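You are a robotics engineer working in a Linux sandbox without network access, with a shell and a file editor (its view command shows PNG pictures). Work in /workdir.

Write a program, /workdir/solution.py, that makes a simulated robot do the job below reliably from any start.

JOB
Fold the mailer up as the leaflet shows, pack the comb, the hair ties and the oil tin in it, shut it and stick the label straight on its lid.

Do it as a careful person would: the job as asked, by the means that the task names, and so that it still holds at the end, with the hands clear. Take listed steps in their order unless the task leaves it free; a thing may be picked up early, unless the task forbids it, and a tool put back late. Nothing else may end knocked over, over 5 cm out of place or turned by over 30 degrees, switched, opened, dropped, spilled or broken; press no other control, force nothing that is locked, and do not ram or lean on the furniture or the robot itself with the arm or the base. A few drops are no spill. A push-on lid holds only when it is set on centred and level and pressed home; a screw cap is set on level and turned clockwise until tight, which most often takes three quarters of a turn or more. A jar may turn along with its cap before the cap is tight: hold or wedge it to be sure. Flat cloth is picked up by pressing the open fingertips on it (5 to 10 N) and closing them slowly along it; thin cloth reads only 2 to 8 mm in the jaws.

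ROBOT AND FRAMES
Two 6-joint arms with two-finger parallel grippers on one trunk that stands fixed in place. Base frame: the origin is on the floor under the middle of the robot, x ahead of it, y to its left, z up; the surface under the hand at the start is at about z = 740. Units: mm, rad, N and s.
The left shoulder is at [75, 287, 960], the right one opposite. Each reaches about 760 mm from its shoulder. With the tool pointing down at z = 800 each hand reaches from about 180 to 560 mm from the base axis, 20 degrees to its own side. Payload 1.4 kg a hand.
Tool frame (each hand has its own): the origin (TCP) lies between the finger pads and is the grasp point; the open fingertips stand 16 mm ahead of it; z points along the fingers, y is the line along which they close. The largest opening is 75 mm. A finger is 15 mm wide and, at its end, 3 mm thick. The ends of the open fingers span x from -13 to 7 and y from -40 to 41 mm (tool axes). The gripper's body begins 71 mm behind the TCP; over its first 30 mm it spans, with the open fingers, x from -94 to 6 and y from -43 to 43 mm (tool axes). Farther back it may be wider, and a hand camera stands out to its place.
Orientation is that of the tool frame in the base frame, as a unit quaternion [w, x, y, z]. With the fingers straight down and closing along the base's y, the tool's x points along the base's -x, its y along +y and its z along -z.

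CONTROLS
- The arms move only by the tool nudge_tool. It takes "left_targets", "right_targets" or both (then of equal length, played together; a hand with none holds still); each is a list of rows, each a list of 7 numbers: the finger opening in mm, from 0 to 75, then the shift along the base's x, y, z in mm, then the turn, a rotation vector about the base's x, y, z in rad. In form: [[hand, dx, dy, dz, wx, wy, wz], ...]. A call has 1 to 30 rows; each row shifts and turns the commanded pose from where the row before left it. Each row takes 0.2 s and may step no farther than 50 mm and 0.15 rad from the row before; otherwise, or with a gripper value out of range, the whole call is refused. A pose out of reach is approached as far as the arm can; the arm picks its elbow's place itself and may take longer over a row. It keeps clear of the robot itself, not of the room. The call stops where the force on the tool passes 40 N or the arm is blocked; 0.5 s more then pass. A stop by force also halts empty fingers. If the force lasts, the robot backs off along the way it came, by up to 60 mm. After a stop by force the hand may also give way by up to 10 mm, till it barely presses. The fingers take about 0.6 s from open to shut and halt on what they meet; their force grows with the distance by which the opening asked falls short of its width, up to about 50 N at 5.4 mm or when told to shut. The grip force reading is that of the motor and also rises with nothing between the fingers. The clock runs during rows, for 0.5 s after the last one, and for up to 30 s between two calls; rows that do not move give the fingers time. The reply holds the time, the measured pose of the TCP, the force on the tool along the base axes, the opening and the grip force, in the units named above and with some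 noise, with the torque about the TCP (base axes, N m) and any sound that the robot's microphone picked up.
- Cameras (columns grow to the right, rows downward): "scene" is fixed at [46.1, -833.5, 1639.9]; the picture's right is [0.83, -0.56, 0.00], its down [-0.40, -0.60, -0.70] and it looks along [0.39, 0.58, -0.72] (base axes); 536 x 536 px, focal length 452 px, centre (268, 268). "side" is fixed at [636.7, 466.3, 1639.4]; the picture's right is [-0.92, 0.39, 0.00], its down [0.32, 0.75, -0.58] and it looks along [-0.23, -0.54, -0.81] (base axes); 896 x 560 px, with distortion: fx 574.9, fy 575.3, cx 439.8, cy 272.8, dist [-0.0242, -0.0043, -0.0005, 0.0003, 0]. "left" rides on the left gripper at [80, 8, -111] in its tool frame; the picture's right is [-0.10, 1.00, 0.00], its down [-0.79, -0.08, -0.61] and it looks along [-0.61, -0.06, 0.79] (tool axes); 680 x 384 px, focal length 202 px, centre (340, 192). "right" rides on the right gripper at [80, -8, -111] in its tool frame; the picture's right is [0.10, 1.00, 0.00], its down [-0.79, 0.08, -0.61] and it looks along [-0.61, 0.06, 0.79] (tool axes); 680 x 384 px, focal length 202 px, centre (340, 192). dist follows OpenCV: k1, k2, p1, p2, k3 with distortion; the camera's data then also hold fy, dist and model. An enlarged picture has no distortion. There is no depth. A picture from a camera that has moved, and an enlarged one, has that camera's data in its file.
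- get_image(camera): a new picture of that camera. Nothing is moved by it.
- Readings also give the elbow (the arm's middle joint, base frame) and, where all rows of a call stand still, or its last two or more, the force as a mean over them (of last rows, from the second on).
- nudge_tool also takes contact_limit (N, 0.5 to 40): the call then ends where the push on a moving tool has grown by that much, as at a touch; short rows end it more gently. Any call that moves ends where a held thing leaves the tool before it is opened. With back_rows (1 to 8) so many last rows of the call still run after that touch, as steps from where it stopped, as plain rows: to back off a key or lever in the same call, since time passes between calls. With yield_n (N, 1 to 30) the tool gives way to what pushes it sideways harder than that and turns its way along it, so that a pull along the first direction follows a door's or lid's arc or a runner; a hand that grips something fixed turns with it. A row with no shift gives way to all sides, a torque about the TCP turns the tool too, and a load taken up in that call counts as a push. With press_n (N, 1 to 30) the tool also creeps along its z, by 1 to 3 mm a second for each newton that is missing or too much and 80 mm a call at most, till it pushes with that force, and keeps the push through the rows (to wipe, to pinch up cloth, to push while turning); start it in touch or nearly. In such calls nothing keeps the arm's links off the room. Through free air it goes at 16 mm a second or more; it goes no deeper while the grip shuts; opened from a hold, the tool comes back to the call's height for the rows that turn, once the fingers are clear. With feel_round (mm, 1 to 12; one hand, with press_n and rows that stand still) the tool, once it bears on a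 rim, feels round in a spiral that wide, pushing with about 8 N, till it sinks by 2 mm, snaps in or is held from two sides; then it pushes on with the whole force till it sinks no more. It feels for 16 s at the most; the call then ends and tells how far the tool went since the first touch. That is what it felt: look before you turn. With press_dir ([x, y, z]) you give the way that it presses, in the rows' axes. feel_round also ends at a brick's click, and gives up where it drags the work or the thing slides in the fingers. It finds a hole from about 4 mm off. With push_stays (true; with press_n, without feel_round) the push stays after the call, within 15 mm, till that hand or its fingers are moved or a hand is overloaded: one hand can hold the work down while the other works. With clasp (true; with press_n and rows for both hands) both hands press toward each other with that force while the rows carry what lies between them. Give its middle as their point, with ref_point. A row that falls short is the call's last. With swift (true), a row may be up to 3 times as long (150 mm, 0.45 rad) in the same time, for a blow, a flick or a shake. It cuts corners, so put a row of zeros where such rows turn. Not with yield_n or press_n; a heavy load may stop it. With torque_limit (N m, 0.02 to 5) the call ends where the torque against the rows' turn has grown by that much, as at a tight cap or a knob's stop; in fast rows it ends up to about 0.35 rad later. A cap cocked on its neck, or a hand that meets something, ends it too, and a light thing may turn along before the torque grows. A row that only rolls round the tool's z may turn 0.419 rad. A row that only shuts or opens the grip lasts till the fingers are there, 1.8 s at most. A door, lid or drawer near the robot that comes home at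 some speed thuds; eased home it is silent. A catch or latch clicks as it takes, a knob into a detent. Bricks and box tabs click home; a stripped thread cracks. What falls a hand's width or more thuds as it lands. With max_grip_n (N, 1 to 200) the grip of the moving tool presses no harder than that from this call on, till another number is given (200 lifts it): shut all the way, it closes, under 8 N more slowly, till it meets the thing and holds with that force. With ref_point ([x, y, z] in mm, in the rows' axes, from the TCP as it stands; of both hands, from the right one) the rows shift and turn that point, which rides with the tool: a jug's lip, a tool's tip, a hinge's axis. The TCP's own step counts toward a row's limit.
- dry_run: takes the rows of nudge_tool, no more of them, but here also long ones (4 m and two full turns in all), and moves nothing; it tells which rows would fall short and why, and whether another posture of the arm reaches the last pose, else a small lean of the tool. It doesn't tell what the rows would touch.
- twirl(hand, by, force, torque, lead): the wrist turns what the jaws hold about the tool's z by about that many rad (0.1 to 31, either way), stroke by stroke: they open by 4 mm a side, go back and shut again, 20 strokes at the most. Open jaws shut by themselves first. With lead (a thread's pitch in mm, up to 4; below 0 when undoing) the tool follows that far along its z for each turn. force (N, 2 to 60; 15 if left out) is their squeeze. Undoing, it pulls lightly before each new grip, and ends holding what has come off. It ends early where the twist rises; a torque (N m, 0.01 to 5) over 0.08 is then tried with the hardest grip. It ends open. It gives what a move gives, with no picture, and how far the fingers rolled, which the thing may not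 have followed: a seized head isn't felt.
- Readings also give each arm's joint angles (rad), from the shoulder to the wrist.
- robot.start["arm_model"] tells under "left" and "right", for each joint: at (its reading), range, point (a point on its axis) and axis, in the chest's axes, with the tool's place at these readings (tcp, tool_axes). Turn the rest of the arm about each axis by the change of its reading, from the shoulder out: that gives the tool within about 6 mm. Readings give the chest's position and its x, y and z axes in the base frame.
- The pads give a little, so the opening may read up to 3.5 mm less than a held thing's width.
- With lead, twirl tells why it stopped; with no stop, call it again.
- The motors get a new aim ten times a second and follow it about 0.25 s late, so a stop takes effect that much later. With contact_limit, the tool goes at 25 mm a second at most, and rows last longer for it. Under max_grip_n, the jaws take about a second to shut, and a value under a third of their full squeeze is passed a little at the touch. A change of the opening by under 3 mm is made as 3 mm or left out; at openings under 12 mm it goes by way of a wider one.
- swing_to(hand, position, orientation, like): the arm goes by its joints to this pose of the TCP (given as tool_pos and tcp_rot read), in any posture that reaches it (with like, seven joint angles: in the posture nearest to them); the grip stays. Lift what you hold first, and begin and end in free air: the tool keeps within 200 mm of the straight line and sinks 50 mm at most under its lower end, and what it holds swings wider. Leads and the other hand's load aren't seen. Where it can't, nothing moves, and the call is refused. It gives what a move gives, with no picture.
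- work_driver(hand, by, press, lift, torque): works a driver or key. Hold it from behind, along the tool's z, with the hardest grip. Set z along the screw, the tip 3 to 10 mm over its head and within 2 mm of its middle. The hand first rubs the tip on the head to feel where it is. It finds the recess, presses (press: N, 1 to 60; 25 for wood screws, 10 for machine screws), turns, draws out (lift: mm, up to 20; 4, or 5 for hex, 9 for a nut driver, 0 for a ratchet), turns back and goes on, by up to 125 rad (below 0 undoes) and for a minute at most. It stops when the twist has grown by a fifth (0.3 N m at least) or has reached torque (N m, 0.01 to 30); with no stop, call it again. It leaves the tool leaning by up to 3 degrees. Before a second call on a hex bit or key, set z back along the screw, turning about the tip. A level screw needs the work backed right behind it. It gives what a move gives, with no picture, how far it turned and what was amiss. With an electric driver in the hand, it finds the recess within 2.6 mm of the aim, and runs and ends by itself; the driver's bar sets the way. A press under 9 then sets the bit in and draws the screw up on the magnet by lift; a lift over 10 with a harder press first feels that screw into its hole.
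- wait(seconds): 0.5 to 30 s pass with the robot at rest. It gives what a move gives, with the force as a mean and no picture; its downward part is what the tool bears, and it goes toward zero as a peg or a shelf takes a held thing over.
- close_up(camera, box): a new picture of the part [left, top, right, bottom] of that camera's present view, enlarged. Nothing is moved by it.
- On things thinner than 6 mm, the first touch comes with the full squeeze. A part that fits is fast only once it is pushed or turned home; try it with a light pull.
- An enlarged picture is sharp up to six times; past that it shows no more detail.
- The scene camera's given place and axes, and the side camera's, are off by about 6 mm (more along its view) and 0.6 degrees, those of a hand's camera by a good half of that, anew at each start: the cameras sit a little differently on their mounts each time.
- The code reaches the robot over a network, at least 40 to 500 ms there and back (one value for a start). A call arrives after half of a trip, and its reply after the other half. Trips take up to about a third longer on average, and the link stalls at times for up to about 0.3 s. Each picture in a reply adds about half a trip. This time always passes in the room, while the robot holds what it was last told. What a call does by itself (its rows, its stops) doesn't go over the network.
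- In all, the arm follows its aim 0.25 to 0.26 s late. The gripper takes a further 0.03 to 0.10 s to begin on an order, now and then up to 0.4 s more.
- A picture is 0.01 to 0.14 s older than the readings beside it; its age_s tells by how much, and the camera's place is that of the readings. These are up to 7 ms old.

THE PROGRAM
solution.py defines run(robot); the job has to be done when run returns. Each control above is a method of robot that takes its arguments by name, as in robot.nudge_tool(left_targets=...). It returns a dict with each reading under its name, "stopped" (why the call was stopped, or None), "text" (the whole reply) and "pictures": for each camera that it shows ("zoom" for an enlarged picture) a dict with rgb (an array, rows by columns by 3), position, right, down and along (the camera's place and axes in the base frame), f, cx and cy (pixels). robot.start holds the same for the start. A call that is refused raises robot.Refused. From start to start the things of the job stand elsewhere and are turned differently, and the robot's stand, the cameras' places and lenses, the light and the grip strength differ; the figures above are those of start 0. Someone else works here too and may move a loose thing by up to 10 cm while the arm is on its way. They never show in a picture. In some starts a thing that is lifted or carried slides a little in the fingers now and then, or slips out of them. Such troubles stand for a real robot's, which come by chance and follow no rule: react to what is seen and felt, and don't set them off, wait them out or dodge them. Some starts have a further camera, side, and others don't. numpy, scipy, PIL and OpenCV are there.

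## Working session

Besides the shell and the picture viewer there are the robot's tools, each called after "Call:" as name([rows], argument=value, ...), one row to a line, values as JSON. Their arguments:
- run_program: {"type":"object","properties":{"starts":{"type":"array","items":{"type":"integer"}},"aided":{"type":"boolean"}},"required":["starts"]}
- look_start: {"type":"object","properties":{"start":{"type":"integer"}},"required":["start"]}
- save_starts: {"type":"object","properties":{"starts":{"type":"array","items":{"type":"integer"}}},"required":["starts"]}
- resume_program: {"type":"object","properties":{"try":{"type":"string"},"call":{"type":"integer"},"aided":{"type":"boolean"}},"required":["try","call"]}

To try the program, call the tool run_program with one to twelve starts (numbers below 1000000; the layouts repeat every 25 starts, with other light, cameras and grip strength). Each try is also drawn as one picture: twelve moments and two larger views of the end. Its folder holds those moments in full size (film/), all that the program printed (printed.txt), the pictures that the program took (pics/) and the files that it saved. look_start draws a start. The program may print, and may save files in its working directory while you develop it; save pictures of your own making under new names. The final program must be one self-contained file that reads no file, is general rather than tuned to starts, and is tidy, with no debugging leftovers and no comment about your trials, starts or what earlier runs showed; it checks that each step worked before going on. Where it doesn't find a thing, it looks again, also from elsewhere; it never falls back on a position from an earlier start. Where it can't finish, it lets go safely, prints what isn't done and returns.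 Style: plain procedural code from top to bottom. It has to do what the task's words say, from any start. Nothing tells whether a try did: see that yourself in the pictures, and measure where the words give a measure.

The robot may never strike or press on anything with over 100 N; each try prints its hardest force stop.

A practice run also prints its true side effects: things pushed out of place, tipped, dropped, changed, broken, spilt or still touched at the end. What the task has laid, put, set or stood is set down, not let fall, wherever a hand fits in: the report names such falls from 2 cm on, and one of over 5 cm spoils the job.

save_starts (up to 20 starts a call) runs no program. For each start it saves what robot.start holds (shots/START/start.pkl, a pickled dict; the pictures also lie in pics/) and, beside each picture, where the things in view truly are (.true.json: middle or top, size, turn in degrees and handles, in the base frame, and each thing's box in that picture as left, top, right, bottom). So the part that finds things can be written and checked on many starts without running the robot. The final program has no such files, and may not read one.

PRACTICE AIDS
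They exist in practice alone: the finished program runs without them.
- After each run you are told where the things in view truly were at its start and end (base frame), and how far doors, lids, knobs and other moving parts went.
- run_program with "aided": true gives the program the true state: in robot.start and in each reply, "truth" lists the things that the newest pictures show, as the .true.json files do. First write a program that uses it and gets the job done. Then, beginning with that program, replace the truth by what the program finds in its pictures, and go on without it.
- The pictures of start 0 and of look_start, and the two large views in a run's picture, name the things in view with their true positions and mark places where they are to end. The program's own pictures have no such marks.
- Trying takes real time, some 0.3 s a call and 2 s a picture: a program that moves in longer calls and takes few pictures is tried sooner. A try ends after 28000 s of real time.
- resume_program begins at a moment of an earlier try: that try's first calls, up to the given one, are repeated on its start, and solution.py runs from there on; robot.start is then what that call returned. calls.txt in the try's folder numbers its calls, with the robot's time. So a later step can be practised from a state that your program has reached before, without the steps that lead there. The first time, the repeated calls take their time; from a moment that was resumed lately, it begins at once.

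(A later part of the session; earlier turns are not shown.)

Call:
run_program(starts=[300,301,302,303,304,305,307,308,309,313,322,323], aided=true)

```text
start 300: the program ran to its end; ended at 1533 s after 876 calls; force stops 1, the hardest at 40 N; side effects: none; picture: runs/088_start300/film.png
truly, at the start (base frame, mm): mailer middle [277.0, -119.0, 741.0], turned -109.0 degrees; comb middle [609.0, -22.0, 748.0], turned -86.0 degrees; mailer inside top [281.0, -120.0, 743.0], turned -109.0 degrees; hair ties middle [272.0, 241.0, 748.0], turned -31.0 degrees; oil tin middle [508.0, 249.0, 749.0], turned 157.0 degrees; label middle [471.0, -350.0, 815.0], turned -115.0 degrees; mailer back wall middle [363.0, -149.0, 741.0], turned to -0.0 degrees (shut 90.0, open 0.0); mailer front wall middle [191.0, -89.0, 741.0], turned to 0.0 degrees (shut 90.0, open 0.0); mailer left front ear middle [231.0, 25.0, 741.0], turned to -0.0 degrees (shut 90.0, open 0.0); mailer right outer wall middle [234.0, -243.0, 741.0], turned to -0.0 degrees (shut 90.0, open 0.0); mailer right back ear middle [322.0, -263.0, 741.0], turned to 0.0 degrees (shut 90.0, open 0.0); mailer left inner wall middle [343.0, 72.0, 741.0], turned to 0.0 degrees (shut 90.0, open 0.0); mailer left wall top middle [332.0, 39.0, 741.0], turned to 0.0 degrees (shut 90.0, open 0.0); mailer left back ear middle [402.0, -34.0, 741.0], turned to 0.0 degrees (shut 90.0, open 0.0); mailer left outer wall middle [320.0, 5.0, 741.0], turned to -0.0 degrees (shut 90.0, open 0.0); mailer lid middle [448.0, -179.0, 741.0], turned to -0.0 degrees (shut 90.0, open 0.0)
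truly, at the end (base frame, mm): mailer middle [386.0, -41.0, 741.0], turned -56.0 degrees; comb middle [415.0, -19.0, 751.0], turned -57.0 degrees; mailer inside top [389.0, -39.0, 743.0], turned -56.0 degrees; hair ties middle [386.0, -68.0, 751.0], turned -56.0 degrees; oil tin middle [346.0, -10.0, 752.0], turned 91.0 degrees; label middle [395.0, -57.0, 806.0], turned -57.0 degrees; mailer right front ear middle [411.0, -139.0, 773.0], turned to 89.5 degrees (shut 90.0, open 0.0); mailer right wall top middle [439.0, -121.0, 806.0], turned to 94.6 degrees (shut 90.0, open 0.0); mailer front wall middle [337.0, -74.0, 774.0], turned to 89.3 degrees (shut 90.0, open 0.0); mailer tuck flap middle [339.0, -73.0, 773.0], turned to 88.4 degrees (shut 90.0, open 0.0); label feeder middle [510.0, -369.0, 777.0], turned -115.0 degrees; mailer right lid wing middle [434.0, -112.0, 780.0], turned to 92.8 degrees (shut 90.0, open 0.0); mailer right outer wall middle [441.0, -123.0, 774.0], turned to 89.6 degrees (shut 90.0, open 0.0); mailer right inner wall middle [437.0, -117.0, 774.0], turned to 84.8 degrees (shut 90.0, open 0.0); mailer left wall top middle [333.0, 38.0, 806.0], turned to 91.1 degrees (shut 90.0, open 0.0); mailer lid middle [386.0, -41.0, 804.0], turned to 91.2 degrees (shut 90.0, open 0.0)
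truly, parts that move: mailer back wall turns from 90 (shut) to 0 (open) degrees: -0 at the start, -0.4 to 147.9 on the way, 91.1 at the end; mailer front wall turns from 90 (shut) to 0 (open) degrees: 0 at the start, 0 to 148.7 on the way, 89.3 at the end; mailer left front ear turns from 90 (shut) to 0 (open) degrees: -0 at the start, -29 to 153.5 on the way, 89.5 at the end; mailer right outer wall turns from 90 (shut) to 0 (open) degrees: -0 at the start, -0 to 90.4 on the way, 89.6 at the end; mailer right back ear turns from 90 (shut) to 0 (open) degrees: 0 at the start, -27.8 to 147.5 on the way, 89.5 at the end; mailer left inner wall turns from 90 (shut) to 0 (open) degrees: 0 at the start, 0 to 104.6 on the way, 88.3 at the end; mailer left wall top turns from 90 (shut) to 0 (open) degrees: 0 at the start, 0 to 99.5 on the way, 91.1 at the end; mailer left back ear turns from 90 (shut) to 0 (open) degrees: 0 at the start, -27.8 to 146.4 on the way, 89.5 at the end

start 301: the program ran to its end; ended at 1340 s after 863 calls; force stops 1, the hardest at 40 N; side effects: none; picture: runs/088_start301/film.png
truly, at the start (base frame, mm): mailer middle [413.0, -140.0, 741.0], turned -100.0 degrees; comb middle [575.0, 231.0, 748.0], turned 58.0 degrees; mailer inside top [417.0, -141.0, 743.0], turned -100.0 degrees; hair ties middle [382.0, 171.0, 748.0], turned -10.0 degrees; oil tin middle [404.0, 289.0, 749.0], turned 98.0 degrees; label middle [590.0, -444.0, 815.0], turned -73.0 degrees; mailer front wall middle [323.0, -124.0, 741.0], turned to 0.0 degrees (shut 90.0, open 0.0); mailer right front ear middle [303.0, -243.0, 741.0], turned to -0.0 degrees (shut 90.0, open 0.0); mailer left front ear middle [346.0, -5.0, 741.0], turned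 to -0.0 degrees (shut 90.0, open 0.0); mailer right outer wall middle [389.0, -269.0, 741.0], turned to -0.0 degrees (shut 90.0, open 0.0); mailer left outer wall middle [437.0, -11.0, 741.0], turned to -0.0 degrees (shut 90.0, open 0.0); mailer right wall top middle [383.0, -304.0, 741.0], turned to 0.0 degrees (shut 90.0, open 0.0); mailer back wall middle [503.0, -157.0, 741.0], turned to -0.0 degrees (shut 90.0, open 0.0); mailer left wall top middle [443.0, 24.0, 741.0], turned to 0.0 degrees (shut 90.0, open 0.0); mailer right inner wall middle [377.0, -339.0, 741.0], turned to 0.0 degrees (shut 90.0, open 0.0); mailer right back ear middle [480.0, -276.0, 741.0], turned to 0.0 degrees (shut 90.0, open 0.0)
truly, at the end (base frame, mm): mailer middle [396.0, -39.0, 741.0], turned -58.0 degrees; comb middle [417.0, -7.0, 751.0], turned -55.0 degrees; mailer inside top [400.0, -37.0, 743.0], turned -58.0 degrees; hair ties middle [398.0, -70.0, 751.0], turned -58.0 degrees; oil tin middle [358.0, -9.0, 752.0], turned 29.0 degrees; label middle [406.0, -60.0, 806.0], turned -58.0 degrees; mailer right front ear middle [419.0, -137.0, 773.0], turned to 89.5 degrees (shut 90.0, open 0.0); mailer right wall top middle [447.0, -119.0, 806.0], turned to 93.6 degrees (shut 90.0, open 0.0); mailer front wall middle [346.0, -71.0, 774.0], turned to 89.2 degrees (shut 90.0, open 0.0); mailer tuck flap middle [349.0, -69.0, 773.0], turned to 88.5 degrees (shut 90.0, open 0.0); mailer right lid wing middle [443.0, -111.0, 780.0], turned to 93.3 degrees (shut 90.0, open 0.0); mailer right outer wall middle [449.0, -122.0, 774.0], turned to 89.6 degrees (shut 90.0, open 0.0); mailer right inner wall middle [445.0, -116.0, 774.0], turned to 85.8 degrees (shut 90.0, open 0.0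); mailer left wall top middle [345.0, 41.0, 806.0], turned to 92.2 degrees (shut 90.0, open 0.0); mailer lid middle [397.0, -39.0, 804.0], turned to 91.2 degrees (shut 90.0, open 0.0); mailer left back ear middle [372.0, 58.0, 772.0], turned to 89.5 degrees (shut 90.0, open 0.0)
truly, parts that move: mailer front wall turns from 90 (shut) to 0 (open) degrees: 0 at the start, 0 to 149.4 on the way, 89.2 at the end; mailer right front ear turns from 90 (shut) to 0 (open) degrees: -0 at the start, -31.9 to 149 on the way, 89.5 at the end; mailer left front ear turns from 90 (shut) to 0 (open) degrees: -0 at the start, -31.9 to 150.5 on the way, 89.5 at the end; mailer right outer wall turns from 90 (shut) to 0 (open) degrees: -0 at the start, -0 to 90.4 on the way, 89.6 at the end; mailer left outer wall turns from 90 (shut) to 0 (open) degrees: -0 at the start, -0 to 90.4 on the way, 89.6 at the end; mailer right wall top turns from 90 (shut) to 0 (open) degrees: 0 at the start, -0.7 to 99.2 on the way, 93.6 at the end; mailer back wall turns from 90 (shut) to 0 (open) degrees: -0 at the start, -0.1 to 145.7 on the way, 91.1 at the end; mailer left wall top turns from 90 (shut) to 0 (open) degrees: 0 at the start, 0 to 99.8 on the way, 92.2 at the end

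start 302: the program ran to its end; ended at 1485 s after 845 calls; force stops 1, the hardest at 40 N; side effects: none; picture: runs/088_start302/film.png
truly, at the start (base frame, mm): mailer middle [301.0, -119.0, 741.0], turned -90.0 degrees; comb middle [474.0, 107.0, 748.0], turned 161.0 degrees; mailer inside top [305.0, -119.0, 743.0], turned -90.0 degrees; hair ties middle [429.0, 211.0, 748.0], turned 128.0 degrees; oil tin middle [624.0, 78.0, 749.0], turned 109.0 degrees; label middle [447.0, -387.0, 815.0], turned -57.0 degrees; mailer front wall middle [210.0, -120.0, 741.0], turned to 0.0 degrees (shut 90.0, open 0.0); mailer right outer wall middle [302.0, -250.0, 741.0], turned to -0.0 degrees (shut 90.0, open 0.0); mailer back wall middle [393.0, -118.0, 741.0], turned to -0.0 degrees (shut 90.0, open 0.0); mailer right front ear middle [212.0, -241.0, 741.0], turned to -0.0 degrees (shut 90.0, open 0.0); mailer right wall top middle [303.0, -286.0, 741.0], turned to 0.0 degrees (shut 90.0, open 0.0); mailer right back ear middle [392.0, -240.0, 741.0], turned to 0.0 degrees (shut 90.0, open 0.0); mailer right inner wall middle [303.0, -321.0, 741.0], turned to 0.0 degrees (shut 90.0, open 0.0); mailer left outer wall middle [300.0, 12.0, 741.0], turned to -0.0 degrees (shut 90.0, open 0.0); mailer left front ear middle [210.0, 1.0, 741.0], turned to -0.0 degrees (shut 90.0, open 0.0); mailer left back ear middle [391.0, 3.0, 741.0], turned to 0.0 degrees (shut 90.0, open 0.0)
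truly, at the end (base frame, mm): mailer middle [374.0, -29.0, 741.0], turned -55.0 degrees; comb middle [403.0, -7.0, 751.0], turned 124.0 degrees; mailer inside top [377.0, -27.0, 743.0], turned -55.0 degrees; hair ties middle [378.0, -61.0, 751.0], turned 124.0 degrees; oil tin middle [335.0, 0.0, 752.0], turned 63.0 degrees; label middle [384.0, -51.0, 806.0], turned -56.0 degrees; mailer right front ear middle [401.0, -126.0, 773.0], turned to 89.5 degrees (shut 90.0, open 0.0); mailer right wall top middle [428.0, -108.0, 806.0], turned to 94.4 degrees (shut 90.0, open 0.0); label feeder middle [483.0, -363.0, 777.0], turned -57.0 degrees; mailer front wall middle [325.0, -63.0, 774.0], turned to 89.2 degrees (shut 90.0, open 0.0); mailer tuck flap middle [327.0, -61.0, 773.0], turned to 88.5 degrees (shut 90.0, open 0.0); mailer right lid wing middle [423.0, -99.0, 780.0], turned to 92.7 degrees (shut 90.0, open 0.0); mailer right outer wall middle [430.0, -110.0, 774.0], turned to 89.6 degrees (shut 90.0, open 0.0); mailer right inner wall middle [426.0, -104.0, 774.0], turned to 85.0 degrees (shut 90.0, open 0.0); mailer left wall top middle [319.0, 49.0, 807.0], turned to 81.9 degrees (shut 90.0, open 0.0); mailer lid middle [374.0, -29.0, 804.0], turned to 91.1 degrees (shut 90.0, open 0.0)
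truly, parts that move: mailer front wall turns from 90 (shut) to 0 (open) degrees: 0 at the start, 0 to 149.2 on the way, 89.2 at the end; mailer right outer wall turns from 90 (shut) to 0 (open) degrees: -0 at the start, -0 to 90.4 on the way, 89.6 at the end; mailer back wall turns from 90 (shut) to 0 (open) degrees: -0 at the start, -0.1 to 149 on the way, 91.2 at the end; mailer right front ear turns from 90 (shut) to 0 (open) degrees: -0 at the start, -31.3 to 150.8 on the way, 89.5 at the end; mailer right wall top turns from 90 (shut) to 0 (open) degrees: 0 at the start, -0.1 to 99.6 on the way, 94.4 at the end; mailer right back ear turns from 90 (shut) to 0 (open) degrees: 0 at the start, -31.7 to 148.8 on the way, 89.5 at the end; mailer right inner wall turns from 90 (shut) to 0 (open) degrees: 0 at the start, 0 to 111 on the way, 85 at the end; mailer left outer wall turns from 90 (shut) to 0 (open) degrees: -0 at the start, -0 to 90.4 on the way, 89.6 at the end

start 303: the program ran to its end; ended at 1636 s after 895 calls; force stops 1, the hardest at 40 N; side effects: none; picture: runs/088_start303/film.png
truly, at the start (base frame, mm): mailer middle [345.0, -126.0, 741.0], turned -61.0 degrees; comb middle [359.0, 211.0, 748.0], turned -109.0 degrees; mailer inside top [349.0, -124.0, 743.0], turned -61.0 degrees; hair ties middle [512.0, 306.0, 748.0], turned -10.0 degrees; oil tin middle [543.0, 161.0, 749.0], turned -37.0 degrees; label middle [529.0, -373.0, 815.0], turned -83.0 degrees; mailer front wall middle [266.0, -171.0, 741.0], turned to 0.0 degrees (shut 90.0, open 0.0); mailer right front ear middle [326.0, -276.0, 741.0], turned to -0.0 degrees (shut 90.0, open 0.0); mailer left front ear middle [207.0, -65.0, 741.0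], turned to -0.0 degrees (shut 90.0, open 0.0); mailer right outer wall middle [410.0, -240.0, 741.0], turned to -0.0 degrees (shut 90.0, open 0.0); mailer left outer wall middle [281.0, -12.0, 741.0], turned to -0.0 degrees (shut 90.0, open 0.0); mailer back wall middle [425.0, -81.0, 741.0], turned to -0.0 degrees (shut 90.0, open 0.0); mailer right wall top middle [427.0, -272.0, 741.0], turned to 0.0 degrees (shut 90.0, open 0.0); mailer left wall top middle [263.0, 19.0, 741.0], turned to 0.0 degrees (shut 90.0, open 0.0); mailer right back ear middle [483.0, -188.0, 741.0], turned to 0.0 degrees (shut 90.0, open 0.0); mailer left back ear middle [364.0, 24.0, 741.0], turned to 0.0 degrees (shut 90.0, open 0.0)
truly, at the end (base frame, mm): mailer middle [394.0, -35.0, 741.0], turned -57.0 degrees; comb middle [424.0, -16.0, 751.0], turned 123.0 degrees; mailer inside top [398.0, -33.0, 743.0], turned -57.0 degrees; hair ties middle [399.0, -69.0, 751.0], turned -56.0 degrees; oil tin middle [357.0, -8.0, 752.0], turned -94.0 degrees; label middle [403.0, -54.0, 806.0], turned -58.0 degrees; mailer right front ear middle [419.0, -133.0, 773.0], turned to 89.5 degrees (shut 90.0, open 0.0); mailer right wall top middle [447.0, -115.0, 806.0], turned to 93.9 degrees (shut 90.0, open 0.0); mailer front wall middle [345.0, -68.0, 774.0], turned to 89.2 degrees (shut 90.0, open 0.0); mailer tuck flap middle [347.0, -67.0, 773.0], turned to 88.5 degrees (shut 90.0, open 0.0); mailer right lid wing middle [442.0, -106.0, 780.0], turned to 93.9 degrees (shut 90.0, open 0.0); mailer right outer wall middle [449.0, -118.0, 774.0], turned to 89.6 degrees (shut 90.0, open 0.0); mailer right inner wall middle [445.0, -112.0, 774.0], turned to 85.4 degrees (shut 90.0, open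 0.0); mailer left wall top middle [342.0, 44.0, 807.0], turned to 88.5 degrees (shut 90.0, open 0.0); mailer lid middle [395.0, -35.0, 804.0], turned to 91.1 degrees (shut 90.0, open 0.0); mailer left back ear middle [369.0, 62.0, 772.0], turned to 89.5 degrees (shut 90.0, open 0.0)
truly, parts that move: mailer front wall turns from 90 (shut) to 0 (open) degrees: 0 at the start, 0 to 148.8 on the way, 89.2 at the end; mailer right front ear turns from 90 (shut) to 0 (open) degrees: -0 at the start, -29.4 to 153.3 on the way, 89.5 at the end; mailer left front ear turns from 90 (shut) to 0 (open) degrees: -0 at the start, -29.4 to 152.1 on the way, 89.5 at the end; mailer right outer wall turns from 90 (shut) to 0 (open) degrees: -0 at the start, -0.1 to 90.4 on the way, 89.6 at the end; mailer left outer wall turns from 90 (shut) to 0 (open) degrees: -0 at the start, -0 to 90.4 on the way, 89.6 at the end; mailer back wall turns from 90 (shut) to 0 (open) degrees: -0 at the start, -0.6 to 147.9 on the way, 91.2 at the end; mailer right wall top turns from 90 (shut) to 0 (open) degrees: 0 at the start, 0 to 99.4 on the way, 93.9 at the end; mailer left wall top turns from 90 (shut) to 0 (open) degrees: 0 at the start, -0.1 to 99 on the way, 88.5 at the end

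start 304: the program ran to its end; ended at 1426 s after 910 calls; force stops 0; side effects: none; picture: runs/088_start304/film.png
truly, at the start (base frame, mm): mailer middle [357.0, -96.0, 741.0], turned -108.0 degrees; comb middle [647.0, 220.0, 748.0], turned 93.0 degrees; mailer inside top [360.0, -97.0, 743.0], turned -108.0 degrees; hair ties middle [401.0, 236.0, 748.0], turned -80.0 degrees; oil tin middle [522.0, 155.0, 749.0], turned -38.0 degrees; label middle [526.0, -399.0, 815.0], turned -72.0 degrees; mailer front wall middle [270.0, -67.0, 741.0], turned to 0.0 degrees (shut 90.0, open 0.0); mailer left front ear middle [309.0, 47.0, 741.0], turned to -0.0 degrees (shut 90.0, open 0.0); mailer right front ear middle [233.0, -183.0, 741.0], turned to -0.0 degrees (shut 90.0, open 0.0); mailer left inner wall middle [420.0, 96.0, 741.0], turned to 0.0 degrees (shut 90.0, open 0.0); mailer left wall top middle [409.0, 63.0, 741.0], turned to 0.0 degrees (shut 90.0, open 0.0); mailer left outer wall middle [397.0, 29.0, 741.0], turned to -0.0 degrees (shut 90.0, open 0.0); mailer right outer wall middle [316.0, -220.0, 741.0], turned to -0.0 degrees (shut 90.0, open 0.0); mailer right wall top middle [304.0, -254.0, 741.0], turned to 0.0 degrees (shut 90.0, open 0.0); mailer back wall middle [444.0, -125.0, 741.0], turned to -0.0 degrees (shut 90.0, open 0.0); mailer right inner wall middle [293.0, -288.0, 741.0], turned to 0.0 degrees (shut 90.0, open 0.0)
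truly, at the end (base frame, mm): mailer middle [393.0, -35.0, 741.0], turned -57.0 degrees; comb middle [423.0, -14.0, 751.0], turned 123.0 degrees; mailer inside top [397.0, -33.0, 743.0], turned -57.0 degrees; hair ties middle [393.0, -64.0, 751.0], turned -58.0 degrees; oil tin middle [356.0, -5.0, 752.0], turned -90.0 degrees; label middle [400.0, -50.0, 806.0], turned -59.0 degrees; mailer right front ear middle [418.0, -133.0, 773.0], turned to 89.5 degrees (shut 90.0, open 0.0); mailer right wall top middle [445.0, -115.0, 806.0], turned to 93.2 degrees (shut 90.0, open 0.0); mailer front wall middle [344.0, -68.0, 774.0], turned to 89.3 degrees (shut 90.0, open 0.0); mailer tuck flap middle [346.0, -66.0, 773.0], turned to 88.4 degrees (shut 90.0, open 0.0); mailer right lid wing middle [441.0, -106.0, 780.0], turned to 94.1 degrees (shut 90.0, open 0.0); mailer right outer wall middle [447.0, -118.0, 774.0], turned to 89.6 degrees (shut 90.0, open 0.0); mailer right inner wall middle [443.0, -112.0, 774.0], turned to 86.2 degrees (shut 90.0, open 0.0); mailer left wall top middle [342.0, 44.0, 807.0], turned to 81.2 degrees (shut 90.0, open 0.0); mailer left back ear middle [368.0, 62.0, 772.0], turned to 89.5 degrees (shut 90.0, open 0.0); mailer lid middle [394.0, -35.0, 804.0], turned to 91.2 degrees (shut 90.0, open 0.0)
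truly, parts that move: mailer front wall turns from 90 (shut) to 0 (open) degrees: 0 at the start, 0 to 148.6 on the way, 89.3 at the end; mailer left front ear turns from 90 (shut) to 0 (open) degrees: -0 at the start, -28.6 to 154.8 on the way, 89.5 at the end; mailer right front ear turns from 90 (shut) to 0 (open) degrees: -0 at the start, -28.6 to 149.8 on the way, 89.5 at the end; mailer left inner wall turns from 90 (shut) to 0 (open) degrees: 0 at the start, -0.1 to 111.6 on the way, 98.1 at the end; mailer left wall top turns from 90 (shut) to 0 (open) degrees: 0 at the start, 0 to 99.7 on the way, 81.2 at the end; mailer left outer wall turns from 90 (shut) to 0 (open) degrees: -0 at the start, -0 to 90.4 on the way, 89.6 at the end; mailer right outer wall turns from 90 (shut) to 0 (open) degrees: -0 at the start, -0 to 90.4 on the way, 89.6 at the end; mailer right wall top turns from 90 (shut) to 0 (open) degrees: 0 at the start, -0.3 to 99.3 on the way, 93.2 at the end

start 305: the program ran to its end; ended at 1684 s after 909 calls; force stops 2, the hardest at 40 N; side effects: none; picture: runs/088_start305/film.png
truly, at the start (base frame, mm): mailer middle [359.0, -80.0, 741.0], turned -79.0 degrees; comb middle [708.0, 198.0, 748.0], turned 70.0 degrees; mailer inside top [363.0, -80.0, 743.0], turned -79.0 degrees; hair ties middle [546.0, 173.0, 748.0], turned -138.0 degrees; oil tin middle [555.0, 290.0, 749.0], turned -173.0 degrees; label middle [570.0, -483.0, 815.0], turned -78.0 degrees; mailer front wall middle [269.0, -98.0, 741.0], turned to 0.0 degrees (shut 90.0, open 0.0); mailer right front ear middle [293.0, -216.0, 741.0], turned to -0.0 degrees (shut 90.0, open 0.0); mailer right outer wall middle [384.0, -209.0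, 741.0], turned to -0.0 degrees (shut 90.0, open 0.0); mailer right wall top middle [390.0, -244.0, 741.0], turned to 0.0 degrees (shut 90.0, open 0.0); mailer left front ear middle [247.0, 22.0, 741.0], turned to -0.0 degrees (shut 90.0, open 0.0); mailer back wall middle [449.0, -63.0, 741.0], turned to -0.0 degrees (shut 90.0, open 0.0); mailer left outer wall middle [334.0, 48.0, 741.0], turned to -0.0 degrees (shut 90.0, open 0.0); mailer right back ear middle [470.0, -182.0, 741.0], turned to 0.0 degrees (shut 90.0, open 0.0); mailer right inner wall middle [397.0, -279.0, 741.0], turned to 0.0 degrees (shut 90.0, open 0.0); mailer left wall top middle [327.0, 84.0, 741.0], turned to 0.0 degrees (shut 90.0, open 0.0)
truly, at the end (base frame, mm): mailer middle [380.0, -43.0, 741.0], turned -56.0 degrees; comb middle [411.0, -24.0, 751.0], turned -56.0 degrees; mailer inside top [383.0, -41.0, 743.0], turned -56.0 degrees; hair ties middle [385.0, -77.0, 751.0], turned 124.0 degrees; oil tin middle [344.0, -16.0, 752.0], turned 121.0 degrees; label middle [389.0, -63.0, 806.0], turned -54.0 degrees; mailer right front ear middle [406.0, -141.0, 773.0], turned to 89.5 degrees (shut 90.0, open 0.0); mailer right wall top middle [434.0, -122.0, 806.0], turned to 94.0 degrees (shut 90.0, open 0.0); mailer front wall middle [331.0, -77.0, 774.0], turned to 89.3 degrees (shut 90.0, open 0.0); mailer tuck flap middle [334.0, -75.0, 773.0], turned to 88.4 degrees (shut 90.0, open 0.0); mailer right lid wing middle [429.0, -113.0, 780.0], turned to 95.5 degrees (shut 90.0, open 0.0); mailer right outer wall middle [436.0, -125.0, 774.0], turned to 89.6 degrees (shut 90.0, open 0.0); mailer right inner wall middle [432.0, -119.0, 774.0], turned to 85.4 degrees (shut 90.0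, open 0.0); mailer lid middle [380.0, -43.0, 804.0], turned to 91.2 degrees (shut 90.0, open 0.0); mailer left wall top middle [327.0, 35.0, 806.0], turned to 92.3 degrees (shut 90.0, open 0.0); mailer left back ear middle [353.0, 53.0, 772.0], turned to 89.5 degrees (shut 90.0, open 0.0)
truly, parts that move: mailer front wall turns from 90 (shut) to 0 (open) degrees: 0 at the start, 0 to 148.8 on the way, 89.3 at the end; mailer right front ear turns from 90 (shut) to 0 (open) degrees: -0 at the start, -29.4 to 152.2 on the way, 89.5 at the end; mailer right outer wall turns from 90 (shut) to 0 (open) degrees: -0 at the start, -0 to 90.4 on the way, 89.6 at the end; mailer right wall top turns from 90 (shut) to 0 (open) degrees: 0 at the start, -0.3 to 99.3 on the way, 94 at the end; mailer left front ear turns from 90 (shut) to 0 (open) degrees: -0 at the start, -29.4 to 152.2 on the way, 89.5 at the end; mailer back wall turns from 90 (shut) to 0 (open) degrees: -0 at the start, -0.1 to 148.1 on the way, 91.1 at the end; mailer left outer wall turns from 90 (shut) to 0 (open) degrees: -0 at the start, -0 to 90.4 on the way, 89.6 at the end; mailer right back ear turns from 90 (shut) to 0 (open) degrees: 0 at the start, -28.1 to 148.3 on the way, 89.5 at the end

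start 307: the program ran to its end; ended at 1460 s after 832 calls; force stops 1, the hardest at 40 N; side effects: none; picture: runs/088_start307/film.png
truly, at the start (base frame, mm): mailer middle [293.0, 45.0, 741.0], turned -60.0 degrees; comb middle [662.0, 291.0, 748.0], turned -175.0 degrees; mailer inside top [296.0, 47.0, 743.0], turned -60.0 degrees; hair ties middle [491.0, 330.0, 748.0], turned 46.0 degrees; oil tin middle [620.0, 42.0, 749.0], turned -63.0 degrees; label middle [438.0, -253.0, 815.0], turned -118.0 degrees; mailer right front ear middle [276.0, -105.0, 741.0], turned to -0.0 degrees (shut 90.0, open 0.0); mailer right outer wall middle [359.0, -68.0, 741.0], turned to -0.0 degrees (shut 90.0, open 0.0); mailer right wall top middle [377.0, -99.0, 741.0], turned to 0.0 degrees (shut 90.0, open 0.0); mailer right inner wall middle [394.0, -129.0, 741.0], turned to 0.0 degrees (shut 90.0, open 0.0); mailer left back ear middle [310.0, 195.0, 741.0], turned to 0.0 degrees (shut 90.0, open 0.0); mailer left lid wing middle [394.0, 233.0, 741.0], turned to 0.0 degrees (shut 90.0, open 0.0); mailer right back ear middle [432.0, -14.0, 741.0], turned to 0.0 degrees (shut 90.0, open 0.0); mailer front wall middle [214.0, -1.0, 741.0], turned to 0.0 degrees (shut 90.0, open 0.0); mailer left outer wall middle [227.0, 159.0, 741.0], turned to -0.0 degrees (shut 90.0, open 0.0); mailer back wall middle [372.0, 91.0, 741.0], turned to -0.0 degrees (shut 90.0, open 0.0)
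truly, at the end (base frame, mm): mailer middle [396.0, -32.0, 741.0], turned -55.0 degrees; comb middle [427.0, -13.0, 751.0], turned 125.0 degrees; mailer inside top [399.0, -29.0, 743.0], turned -55.0 degrees; hair ties middle [398.0, -62.0, 751.0], turned -55.0 degrees; oil tin middle [358.0, -4.0, 752.0], turned -104.0 degrees; label middle [407.0, -47.0, 806.0], turned -54.0 degrees; label feeder middle [476.0, -273.0, 777.0], turned -118.0 degrees; mailer right front ear middle [424.0, -128.0, 773.0], turned to 89.5 degrees (shut 90.0, open 0.0); mailer right wall top middle [451.0, -109.0, 806.0], turned to 94.1 degrees (shut 90.0, open 0.0); mailer front wall middle [347.0, -66.0, 774.0], turned to 89.3 degrees (shut 90.0, open 0.0); mailer tuck flap middle [350.0, -64.0, 773.0], turned to 88.4 degrees (shut 90.0, open 0.0); mailer right outer wall middle [453.0, -112.0, 774.0], turned to 89.6 degrees (shut 90.0, open 0.0); mailer right lid wing middle [445.0, -101.0, 780.0], turned to 95.0 degrees (shut 90.0, open 0.0); mailer right inner wall middle [448.0, -106.0, 774.0], turned to 85.2 degrees (shut 90.0, open 0.0); mailer lid middle [396.0, -31.0, 804.0], turned to 91.2 degrees (shut 90.0, open 0.0); mailer left wall top middle [341.0, 46.0, 806.0], turned to 92.2 degrees (shut 90.0, open 0.0)
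truly, parts that move: mailer right front ear turns from 90 (shut) to 0 (open) degrees: -0 at the start, -33 to 152.1 on the way, 89.5 at the end; mailer right outer wall turns from 90 (shut) to 0 (open) degrees: -0 at the start, -0 to 90.4 on the way, 89.6 at the end; mailer right wall top turns from 90 (shut) to 0 (open) degrees: 0 at the start, -0.2 to 99.7 on the way, 94.1 at the end; mailer right inner wall turns from 90 (shut) to 0 (open) degrees: 0 at the start, 0 to 106.7 on the way, 85.2 at the end; mailer left back ear turns from 90 (shut) to 0 (open) degrees: 0 at the start, -28.1 to 146.5 on the way, 89.5 at the end; mailer left lid wing turns from 90 (shut) to 0 (open) degrees: 0 at the start, -4.5 to 159.2 on the way, 94.2 at the end; mailer right back ear turns from 90 (shut) to 0 (open) degrees: 0 at the start, -28.1 to 146.7 on the way, 89.5 at the end; mailer front wall turns from 90 (shut) to 0 (open) degrees: 0 at the start, 0 to 149.6 on the way, 89.3 at the end

start 308: the program ran to its end; ended at 1328 s after 841 calls; force stops 0; side effects: none; picture: runs/088_start308/film.png
truly, at the start (base frame, mm): mailer middle [292.0, -73.0, 741.0], turned -53.0 degrees; comb middle [252.0, 272.0, 748.0], turned -11.0 degrees; mailer inside top [296.0, -70.0, 743.0], turned -53.0 degrees; hair ties middle [445.0, 343.0, 748.0], turned -72.0 degrees; oil tin middle [319.0, 370.0, 749.0], turned 65.0 degrees; label middle [487.0, -290.0, 815.0], turned -102.0 degrees; mailer front wall middle [220.0, -128.0, 741.0], turned to 0.0 degrees (shut 90.0, open 0.0); mailer left outer wall middle [214.0, 32.0, 741.0], turned to -0.0 degrees (shut 90.0, open 0.0); mailer back wall middle [366.0, -18.0, 741.0], turned to -0.0 degrees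 (shut 90.0, open 0.0); mailer left front ear middle [147.0, -30.0, 741.0], turned to -0.0 degrees (shut 90.0, open 0.0); mailer left lid wing middle [371.0, 126.0, 741.0], turned to 0.0 degrees (shut 90.0, open 0.0); mailer left back ear middle [291.0, 78.0, 741.0], turned to 0.0 degrees (shut 90.0, open 0.0); mailer left wall top middle [192.0, 61.0, 741.0], turned to 0.0 degrees (shut 90.0, open 0.0); mailer right outer wall middle [371.0, -177.0, 741.0], turned to -0.0 degrees (shut 90.0, open 0.0); mailer left inner wall middle [171.0, 89.0, 741.0], turned to 0.0 degrees (shut 90.0, open 0.0); mailer right front ear middle [293.0, -224.0, 741.0], turned to -0.0 degrees (shut 90.0, open 0.0)
truly, at the end (base frame, mm): mailer middle [387.0, -37.0, 741.0], turned -56.0 degrees; comb middle [417.0, -16.0, 751.0], turned -56.0 degrees; mailer inside top [390.0, -35.0, 743.0], turned -56.0 degrees; hair ties middle [390.0, -65.0, 751.0], turned -56.0 degrees; oil tin middle [350.0, -12.0, 752.0], turned -16.0 degrees; label middle [396.0, -56.0, 806.0], turned -57.0 degrees; mailer right front ear middle [413.0, -134.0, 773.0], turned to 89.5 degrees (shut 90.0, open 0.0); mailer right wall top middle [440.0, -116.0, 806.0], turned to 94.3 degrees (shut 90.0, open 0.0); mailer front wall middle [338.0, -71.0, 774.0], turned to 89.3 degrees (shut 90.0, open 0.0); mailer tuck flap middle [340.0, -69.0, 773.0], turned to 88.4 degrees (shut 90.0, open 0.0); mailer right outer wall middle [442.0, -119.0, 774.0], turned to 89.6 degrees (shut 90.0, open 0.0); mailer right lid wing middle [435.0, -107.0, 780.0], turned to 94.3 degrees (shut 90.0, open 0.0); mailer right inner wall middle [438.0, -113.0, 774.0], turned to 85.1 degrees (shut 90.0, open 0.0); label feeder middle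 [529.0, -299.0, 777.0], turned -102.0 degrees; mailer lid middle [387.0, -37.0, 804.0], turned to 91.2 degrees (shut 90.0, open 0.0); mailer left wall top middle [333.0, 42.0, 807.0], turned to 82.5 degrees (shut 90.0, open 0.0)
truly, parts that move: mailer front wall turns from 90 (shut) to 0 (open) degrees: 0 at the start, 0 to 149.7 on the way, 89.3 at the end; mailer left outer wall turns from 90 (shut) to 0 (open) degrees: -0 at the start, -0 to 90.4 on the way, 89.6 at the end; mailer back wall turns from 90 (shut) to 0 (open) degrees: -0 at the start, -0.1 to 147.9 on the way, 91.1 at the end; mailer left front ear turns from 90 (shut) to 0 (open) degrees: -0 at the start, -33.6 to 154.4 on the way, 89.5 at the end; mailer left lid wing turns from 90 (shut) to 0 (open) degrees: 0 at the start, -6.7 to 158.9 on the way, 93.5 at the end; mailer left back ear turns from 90 (shut) to 0 (open) degrees: 0 at the start, -27.8 to 148.4 on the way, 89.5 at the end; mailer left wall top turns from 90 (shut) to 0 (open) degrees: 0 at the start, 0 to 99.7 on the way, 82.5 at the end; mailer right outer wall turns from 90 (shut) to 0 (open) degrees: -0 at the start, -0.1 to 90.4 on the way, 89.6 at the end

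start 309: the program ran to its end; ended at 1195 s after 713 calls; force stops 1, the hardest at 40 N; side effects: kit box front is still touched; picture: runs/088_start309/film.png
truly, at the start (base frame, mm): mailer middle [404.0, -16.0, 741.0], turned 54.0 degrees; comb middle [534.0, 287.0, 748.0], turned 29.0 degrees; mailer inside top [401.0, -14.0, 743.0], turned 54.0 degrees; hair ties middle [685.0, 111.0, 748.0], turned -109.0 degrees; oil tin middle [349.0, 300.0, 749.0], turned -69.0 degrees; label middle [373.0, -297.0, 815.0], turned -101.0 degrees; mailer left outer wall middle [327.0, -121.0, 741.0], turned to -0.0 degrees (shut 90.0, open 0.0); mailer right lid wing middle [324.0, 182.0, 741.0], turned to 0.0 degrees (shut 90.0, open 0.0); mailer left wall top middle [305.0, -150.0, 741.0], turned to 0.0 degrees (shut 90.0, open 0.0); mailer left back ear middle [260.0, -60.0, 741.0], turned to 0.0 degrees (shut 90.0, open 0.0); mailer right back ear middle [404.0, 135.0, 741.0], turned to 0.0 degrees (shut 90.0, open 0.0); mailer left inner wall middle [284.0, -179.0, 741.0], turned to 0.0 degrees (shut 90.0, open 0.0); mailer left front ear middle [405.0, -167.0, 741.0], turned to -0.0 degrees (shut 90.0, open 0.0); mailer lid middle [258.0, 92.0, 741.0], turned to -0.0 degrees (shut 90.0, open 0.0); mailer back wall middle [331.0, 39.0, 741.0], turned to -0.0 degrees (shut 90.0, open 0.0); mailer left lid wing middle [192.0, 3.0, 741.0], turned to 0.0 degrees (shut 90.0, open 0.0)
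truly, at the end (base frame, mm): mailer middle [384.0, -79.0, 753.0], turned -90.0 degrees; comb middle [562.0, 450.0, 748.0], turned 9.0 degrees; mailer inside top [388.0, -79.0, 754.0], turned -90.0 degrees; hair ties middle [336.0, 450.0, 748.0], turned 34.0 degrees; oil tin middle [442.0, 449.0, 749.0], turned -49.0 degrees; label middle [373.0, -297.0, 815.0], turned -101.0 degrees; mailer right front ear middle [351.0, -177.0, 774.0], turned to 89.5 degrees (shut 90.0, open 0.0); mailer right wall top middle [384.0, -180.0, 807.0], turned to 92.1 degrees (shut 90.0, open 0.0); mailer left front ear middle [340.0, 32.0, 796.0], turned to 41.7 degrees (shut 90.0, open 0.0); mailer right inner wall middle [384.0, -173.0, 775.0], turned to 87.3 degrees (shut 90.0, open 0.0); mailer front wall middle [323.0, -82.0, 784.0], turned to 88.4 degrees (shut 90.0, open 0.0); mailer right outer wall middle [384.0, -180.0, 775.0], turned to 89.6 degrees (shut 90.0, open 0.0); mailer left inner wall middle [382.0, 98.0, 808.0], turned to 63.4 degrees (shut 90.0, open 0.0); mailer left back ear middle [417.0, 15.0, 796.0], turned to 84.4 degrees (shut 90.0, open 0.0); mailer right back ear middle [418.0, -176.0, 775.0], turned to 89.5 degrees (shut 90.0, open 0.0); mailer left lid wing middle [447.0, 19.0, 888.0], turned to -1.4 degrees (shut 90.0, open 0.0)
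truly, parts that move: mailer left outer wall turns from 90 (shut) to 0 (open) degrees: -0 at the start, -0 to 14.7 on the way, 4.7 at the end; mailer right lid wing turns from 90 (shut) to 0 (open) degrees: 0 at the start, 0 to 1.3 on the way, 1 at the end; mailer left wall top turns from 90 (shut) to 0 (open) degrees: 0 at the start, -0.3 to 10.5 on the way, -0.3 at the end; mailer left back ear turns from 90 (shut) to 0 (open) degrees: 0 at the start, -28.5 to 143.3 on the way, 84.4 at the end; mailer right back ear turns from 90 (shut) to 0 (open) degrees: 0 at the start, -28.5 to 147.2 on the way, 89.5 at the end; mailer left inner wall turns from 90 (shut) to 0 (open) degrees: 0 at the start, 0 to 134 on the way, 63.4 at the end; mailer left front ear turns from 90 (shut) to 0 (open) degrees: -0 at the start, -29.4 to 156.4 on the way, 41.7 at the end; mailer lid turns from 90 (shut) to 0 (open) degrees: -0 at the start, -4.2 to 3.7 on the way, -1.3 at the end

start 313: the program ran to its end; ended at 1880 s after 904 calls; force stops 3, the hardest at 40 N; side effects: none; picture: runs/088_start313/film.png
truly, at the start (base frame, mm): mailer middle [308.0, 137.0, 741.0], turned -122.0 degrees; comb middle [667.0, 275.0, 748.0], turned -27.0 degrees; mailer inside top [311.0, 135.0, 743.0], turned -122.0 degrees; hair ties middle [625.0, 391.0, 748.0], turned 176.0 degrees; oil tin middle [351.0, 429.0, 749.0], turned -60.0 degrees; label middle [506.0, -213.0, 815.0], turned -126.0 degrees; mailer right outer wall middle [237.0, 26.0, 741.0], turned to -0.0 degrees (shut 90.0, open 0.0); mailer left front ear middle [297.0, 288.0, 741.0], turned to -0.0 degrees (shut 90.0, open 0.0); mailer right wall top middle [218.0, -4.0, 741.0], turned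 to 0.0 degrees (shut 90.0, open 0.0); mailer right back ear middle [319.0, -14.0, 741.0], turned to 0.0 degrees (shut 90.0, open 0.0); mailer right inner wall middle [199.0, -34.0, 741.0], turned to 0.0 degrees (shut 90.0, open 0.0); mailer front wall middle [231.0, 186.0, 741.0], turned to 0.0 degrees (shut 90.0, open 0.0); mailer right front ear middle [166.0, 83.0, 741.0], turned to -0.0 degrees (shut 90.0, open 0.0); mailer left outer wall middle [378.0, 247.0, 741.0], turned to -0.0 degrees (shut 90.0, open 0.0); mailer left wall top middle [397.0, 278.0, 741.0], turned to 0.0 degrees (shut 90.0, open 0.0); mailer back wall middle [385.0, 88.0, 741.0], turned to -0.0 degrees (shut 90.0, open 0.0)
truly, at the end (base frame, mm): mailer middle [378.0, -39.0, 741.0], turned -56.0 degrees; comb middle [404.0, -11.0, 751.0], turned -56.0 degrees; mailer inside top [381.0, -37.0, 743.0], turned -56.0 degrees; hair ties middle [379.0, -69.0, 751.0], turned 124.0 degrees; oil tin middle [341.0, -10.0, 752.0], turned -152.0 degrees; label middle [386.0, -56.0, 806.0], turned -55.0 degrees; mailer right front ear middle [404.0, -136.0, 773.0], turned to 89.5 degrees (shut 90.0, open 0.0); mailer right wall top middle [432.0, -118.0, 806.0], turned to 94.5 degrees (shut 90.0, open 0.0); mailer front wall middle [329.0, -72.0, 774.0], turned to 89.3 degrees (shut 90.0, open 0.0); mailer tuck flap middle [331.0, -71.0, 773.0], turned to 88.3 degrees (shut 90.0, open 0.0); mailer right outer wall middle [433.0, -121.0, 774.0], turned to 89.6 degrees (shut 90.0, open 0.0); mailer right lid wing middle [426.0, -109.0, 780.0], turned to 94.9 degrees (shut 90.0, open 0.0); mailer right inner wall middle [429.0, -115.0, 774.0], turned to 84.9 degrees (shut 90.0, open 0.0); mailer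 left wall top middle [325.0, 40.0, 806.0], turned to 92.4 degrees (shut 90.0, open 0.0); mailer lid middle [378.0, -39.0, 804.0], turned to 91.3 degrees (shut 90.0, open 0.0); mailer left back ear middle [351.0, 58.0, 772.0], turned to 89.5 degrees (shut 90.0, open 0.0)
truly, parts that move: mailer right outer wall turns from 90 (shut) to 0 (open) degrees: -0 at the start, -0.1 to 90.4 on the way, 89.6 at the end; mailer left front ear turns from 90 (shut) to 0 (open) degrees: -0 at the start, -30.8 to 154.2 on the way, 89.5 at the end; mailer right wall top turns from 90 (shut) to 0 (open) degrees: 0 at the start, -0.1 to 99.6 on the way, 94.5 at the end; mailer right back ear turns from 90 (shut) to 0 (open) degrees: 0 at the start, -27.2 to 145.3 on the way, 89.5 at the end; mailer right inner wall turns from 90 (shut) to 0 (open) degrees: 0 at the start, 0 to 111 on the way, 84.9 at the end; mailer front wall turns from 90 (shut) to 0 (open) degrees: 0 at the start, 0 to 149.1 on the way, 89.3 at the end; mailer right front ear turns from 90 (shut) to 0 (open) degrees: -0 at the start, -30.8 to 152.5 on the way, 89.5 at the end; mailer left outer wall turns from 90 (shut) to 0 (open) degrees: -0 at the start, -0 to 90.4 on the way, 89.6 at the end

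start 322: the program ran to its end; ended at 1440 s after 828 calls; force stops 0; side effects: none; picture: runs/088_start322/film.png
truly, at the start (base frame, mm): mailer middle [313.0, -4.0, 741.0], turned -68.0 degrees; comb middle [619.0, 320.0, 748.0], turned 14.0 degrees; mailer inside top [317.0, -2.0, 743.0], turned -68.0 degrees; hair ties middle [436.0, 397.0, 748.0], turned 43.0 degrees; oil tin middle [360.0, 240.0, 749.0], turned -49.0 degrees; label middle [412.0, -304.0, 815.0], turned -96.0 degrees; mailer left back ear middle [353.0, 142.0, 741.0], turned to 0.0 degrees (shut 90.0, open 0.0); mailer left inner wall middle [239.0, 184.0, 741.0], turned to 0.0 degrees (shut 90.0, open 0.0); mailer left wall top middle [252.0, 152.0, 741.0], turned to 0.0 degrees (shut 90.0, open 0.0); mailer left outer wall middle [265.0, 118.0, 741.0], turned to -0.0 degrees (shut 90.0, open 0.0); mailer left lid wing middle [442.0, 167.0, 741.0], turned to 0.0 degrees (shut 90.0, open 0.0); mailer front wall middle [228.0, -37.0, 741.0], turned to 0.0 degrees (shut 90.0, open 0.0); mailer right front ear middle [274.0, -150.0, 741.0], turned to -0.0 degrees (shut 90.0, open 0.0); mailer right outer wall middle [361.0, -125.0, 741.0], turned to -0.0 degrees (shut 90.0, open 0.0); mailer left front ear middle [185.0, 76.0, 741.0], turned to -0.0 degrees (shut 90.0, open 0.0); mailer back wall middle [399.0, 30.0, 741.0], turned to -0.0 degrees (shut 90.0, open 0.0)
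truly, at the end (base frame, mm): mailer middle [384.0, -40.0, 741.0], turned -57.0 degrees; comb middle [414.0, -21.0, 751.0], turned -57.0 degrees; mailer inside top [387.0, -38.0, 743.0], turned -57.0 degrees; hair ties middle [386.0, -73.0, 751.0], turned -57.0 degrees; oil tin middle [348.0, -15.0, 752.0], turned -110.0 degrees; label middle [394.0, -59.0, 806.0], turned -57.0 degrees; label feeder middle [454.0, -309.0, 777.0], turned -96.0 degrees; mailer right front ear middle [408.0, -138.0, 773.0], turned to 89.5 degrees (shut 90.0, open 0.0); mailer right wall top middle [435.0, -120.0, 806.0], turned to 93.5 degrees (shut 90.0, open 0.0); mailer front wall middle [334.0, -73.0, 774.0], turned to 89.2 degrees (shut 90.0, open 0.0); mailer tuck flap middle [336.0, -71.0, 773.0], turned to 88.5 degrees (shut 90.0, open 0.0); mailer right lid wing middle [431.0, -111.0, 780.0], turned to 94.4 degrees (shut 90.0, open 0.0); mailer right outer wall middle [437.0, -123.0, 774.0], turned to 89.6 degrees (shut 90.0, open 0.0); mailer right inner wall middle [433.0, -117.0, 774.0], turned to 85.8 degrees (shut 90.0, open 0.0); mailer left wall top middle [332.0, 39.0, 806.0], turned to 92.6 degrees (shut 90.0, open 0.0); mailer lid middle [384.0, -40.0, 804.0], turned to 91.1 degrees (shut 90.0, open 0.0)
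truly, parts that move: mailer left back ear turns from 90 (shut) to 0 (open) degrees: 0 at the start, -27.8 to 146.8 on the way, 89.5 at the end; mailer left inner wall turns from 90 (shut) to 0 (open) degrees: 0 at the start, 0 to 111.3 on the way, 86.6 at the end; mailer left wall top turns from 90 (shut) to 0 (open) degrees: 0 at the start, 0 to 99.7 on the way, 92.6 at the end; mailer left outer wall turns from 90 (shut) to 0 (open) degrees: -0 at the start, -0 to 90.4 on the way, 89.6 at the end; mailer left lid wing turns from 90 (shut) to 0 (open) degrees: 0 at the start, -3.7 to 158.4 on the way, 93.8 at the end; mailer front wall turns from 90 (shut) to 0 (open) degrees: 0 at the start, 0 to 148.8 on the way, 89.2 at the end; mailer right front ear turns from 90 (shut) to 0 (open) degrees: -0 at the start, -29.4 to 150.6 on the way, 89.5 at the end; mailer right outer wall turns from 90 (shut) to 0 (open) degrees: -0 at the start, -0 to 90.4 on the way, 89.6 at the end

start 323: the program ran to its end; ended at 1383 s after 883 calls; force stops 1, the hardest at 40 N; side effects: none; picture: runs/088_start323/film.png
truly, at the start (base frame, mm): mailer middle [361.0, 25.0, 741.0], turned -91.0 degrees; comb middle [789.0, 334.0, 748.0], turned -163.0 degrees; mailer inside top [365.0, 25.0, 743.0], turned -91.0 degrees; hair ties middle [533.0, 404.0, 748.0], turned -148.0 degrees; oil tin middle [710.0, 163.0, 749.0], turned 39.0 degrees; label middle [629.0, -253.0, 815.0], turned -55.0 degrees; mailer left inner wall middle [365.0, 227.0, 741.0], turned to 0.0 degrees (shut 90.0, open 0.0); mailer left wall top middle [365.0, 192.0, 741.0], turned to 0.0 degrees (shut 90.0, open 0.0); mailer left front ear middle [274.0, 148.0, 741.0],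 turned to -0.0 degrees (shut 90.0, open 0.0); mailer left outer wall middle [364.0, 156.0, 741.0], turned to -0.0 degrees (shut 90.0, open 0.0); mailer right front ear middle [268.0, -94.0, 741.0], turned to -0.0 degrees (shut 90.0, open 0.0); mailer right outer wall middle [358.0, -106.0, 741.0], turned to -0.0 degrees (shut 90.0, open 0.0); mailer front wall middle [270.0, 27.0, 741.0], turned to -0.0 degrees (shut 90.0, open 0.0); mailer right wall top middle [358.0, -142.0, 741.0], turned to 0.0 degrees (shut 90.0, open 0.0); mailer left back ear middle [454.0, 144.0, 741.0], turned to 0.0 degrees (shut 90.0, open 0.0); mailer right inner wall middle [357.0, -177.0, 741.0], turned to 0.0 degrees (shut 90.0, open 0.0)
truly, at the end (base frame, mm): mailer middle [391.0, -26.0, 741.0], turned -56.0 degrees; comb middle [422.0, -8.0, 751.0], turned 124.0 degrees; mailer inside top [394.0, -24.0, 743.0], turned -56.0 degrees; hair ties middle [395.0, -57.0, 751.0], turned 124.0 degrees; oil tin middle [353.0, 1.0, 752.0], turned -17.0 degrees; label middle [398.0, -46.0, 806.0], turned -51.0 degrees; mailer right front ear middle [418.0, -124.0, 773.0], turned to 89.5 degrees (shut 90.0, open 0.0); mailer right wall top middle [445.0, -105.0, 806.0], turned to 93.1 degrees (shut 90.0, open 0.0); mailer front wall middle [342.0, -60.0, 774.0], turned to 89.3 degrees (shut 90.0, open 0.0); mailer tuck flap middle [345.0, -58.0, 773.0], turned to 88.4 degrees (shut 90.0, open 0.0); mailer right outer wall middle [447.0, -108.0, 774.0], turned to 89.6 degrees (shut 90.0, open 0.0); mailer right lid wing middle [440.0, -96.0, 780.0], turned to 93.9 degrees (shut 90.0, open 0.0); mailer right inner wall middle [443.0, -102.0, 774.0], turned to 86.2 degrees (shut 90.0, open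 0.0); mailer left wall top middle [337.0, 52.0, 806.0], turned to 92.1 degrees (shut 90.0, open 0.0); mailer left back ear middle [364.0, 70.0, 772.0], turned to 89.5 degrees (shut 90.0, open 0.0); mailer lid middle [391.0, -26.0, 804.0], turned to 91.2 degrees (shut 90.0, open 0.0)
truly, parts that move: mailer left inner wall turns from 90 (shut) to 0 (open) degrees: 0 at the start, 0 to 108.9 on the way, 87.3 at the end; mailer left wall top turns from 90 (shut) to 0 (open) degrees: 0 at the start, 0 to 99.2 on the way, 92.1 at the end; mailer left front ear turns from 90 (shut) to 0 (open) degrees: -0 at the start, -29 to 152.8 on the way, 89.5 at the end; mailer left outer wall turns from 90 (shut) to 0 (open) degrees: -0 at the start, -0 to 90.4 on the way, 89.6 at the end; mailer right front ear turns from 90 (shut) to 0 (open) degrees: -0 at the start, -29 to 150.7 on the way, 89.5 at the end; mailer right outer wall turns from 90 (shut) to 0 (open) degrees: -0 at the start, -0.3 to 90.4 on the way, 89.6 at the end; mailer front wall turns from 90 (shut) to 0 (open) degrees: -0 at the start, -0 to 148.7 on the way, 89.3 at the end; mailer right wall top turns from 90 (shut) to 0 (open) degrees: 0 at the start, -0.3 to 99.7 on the way, 93.1 at the end
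```

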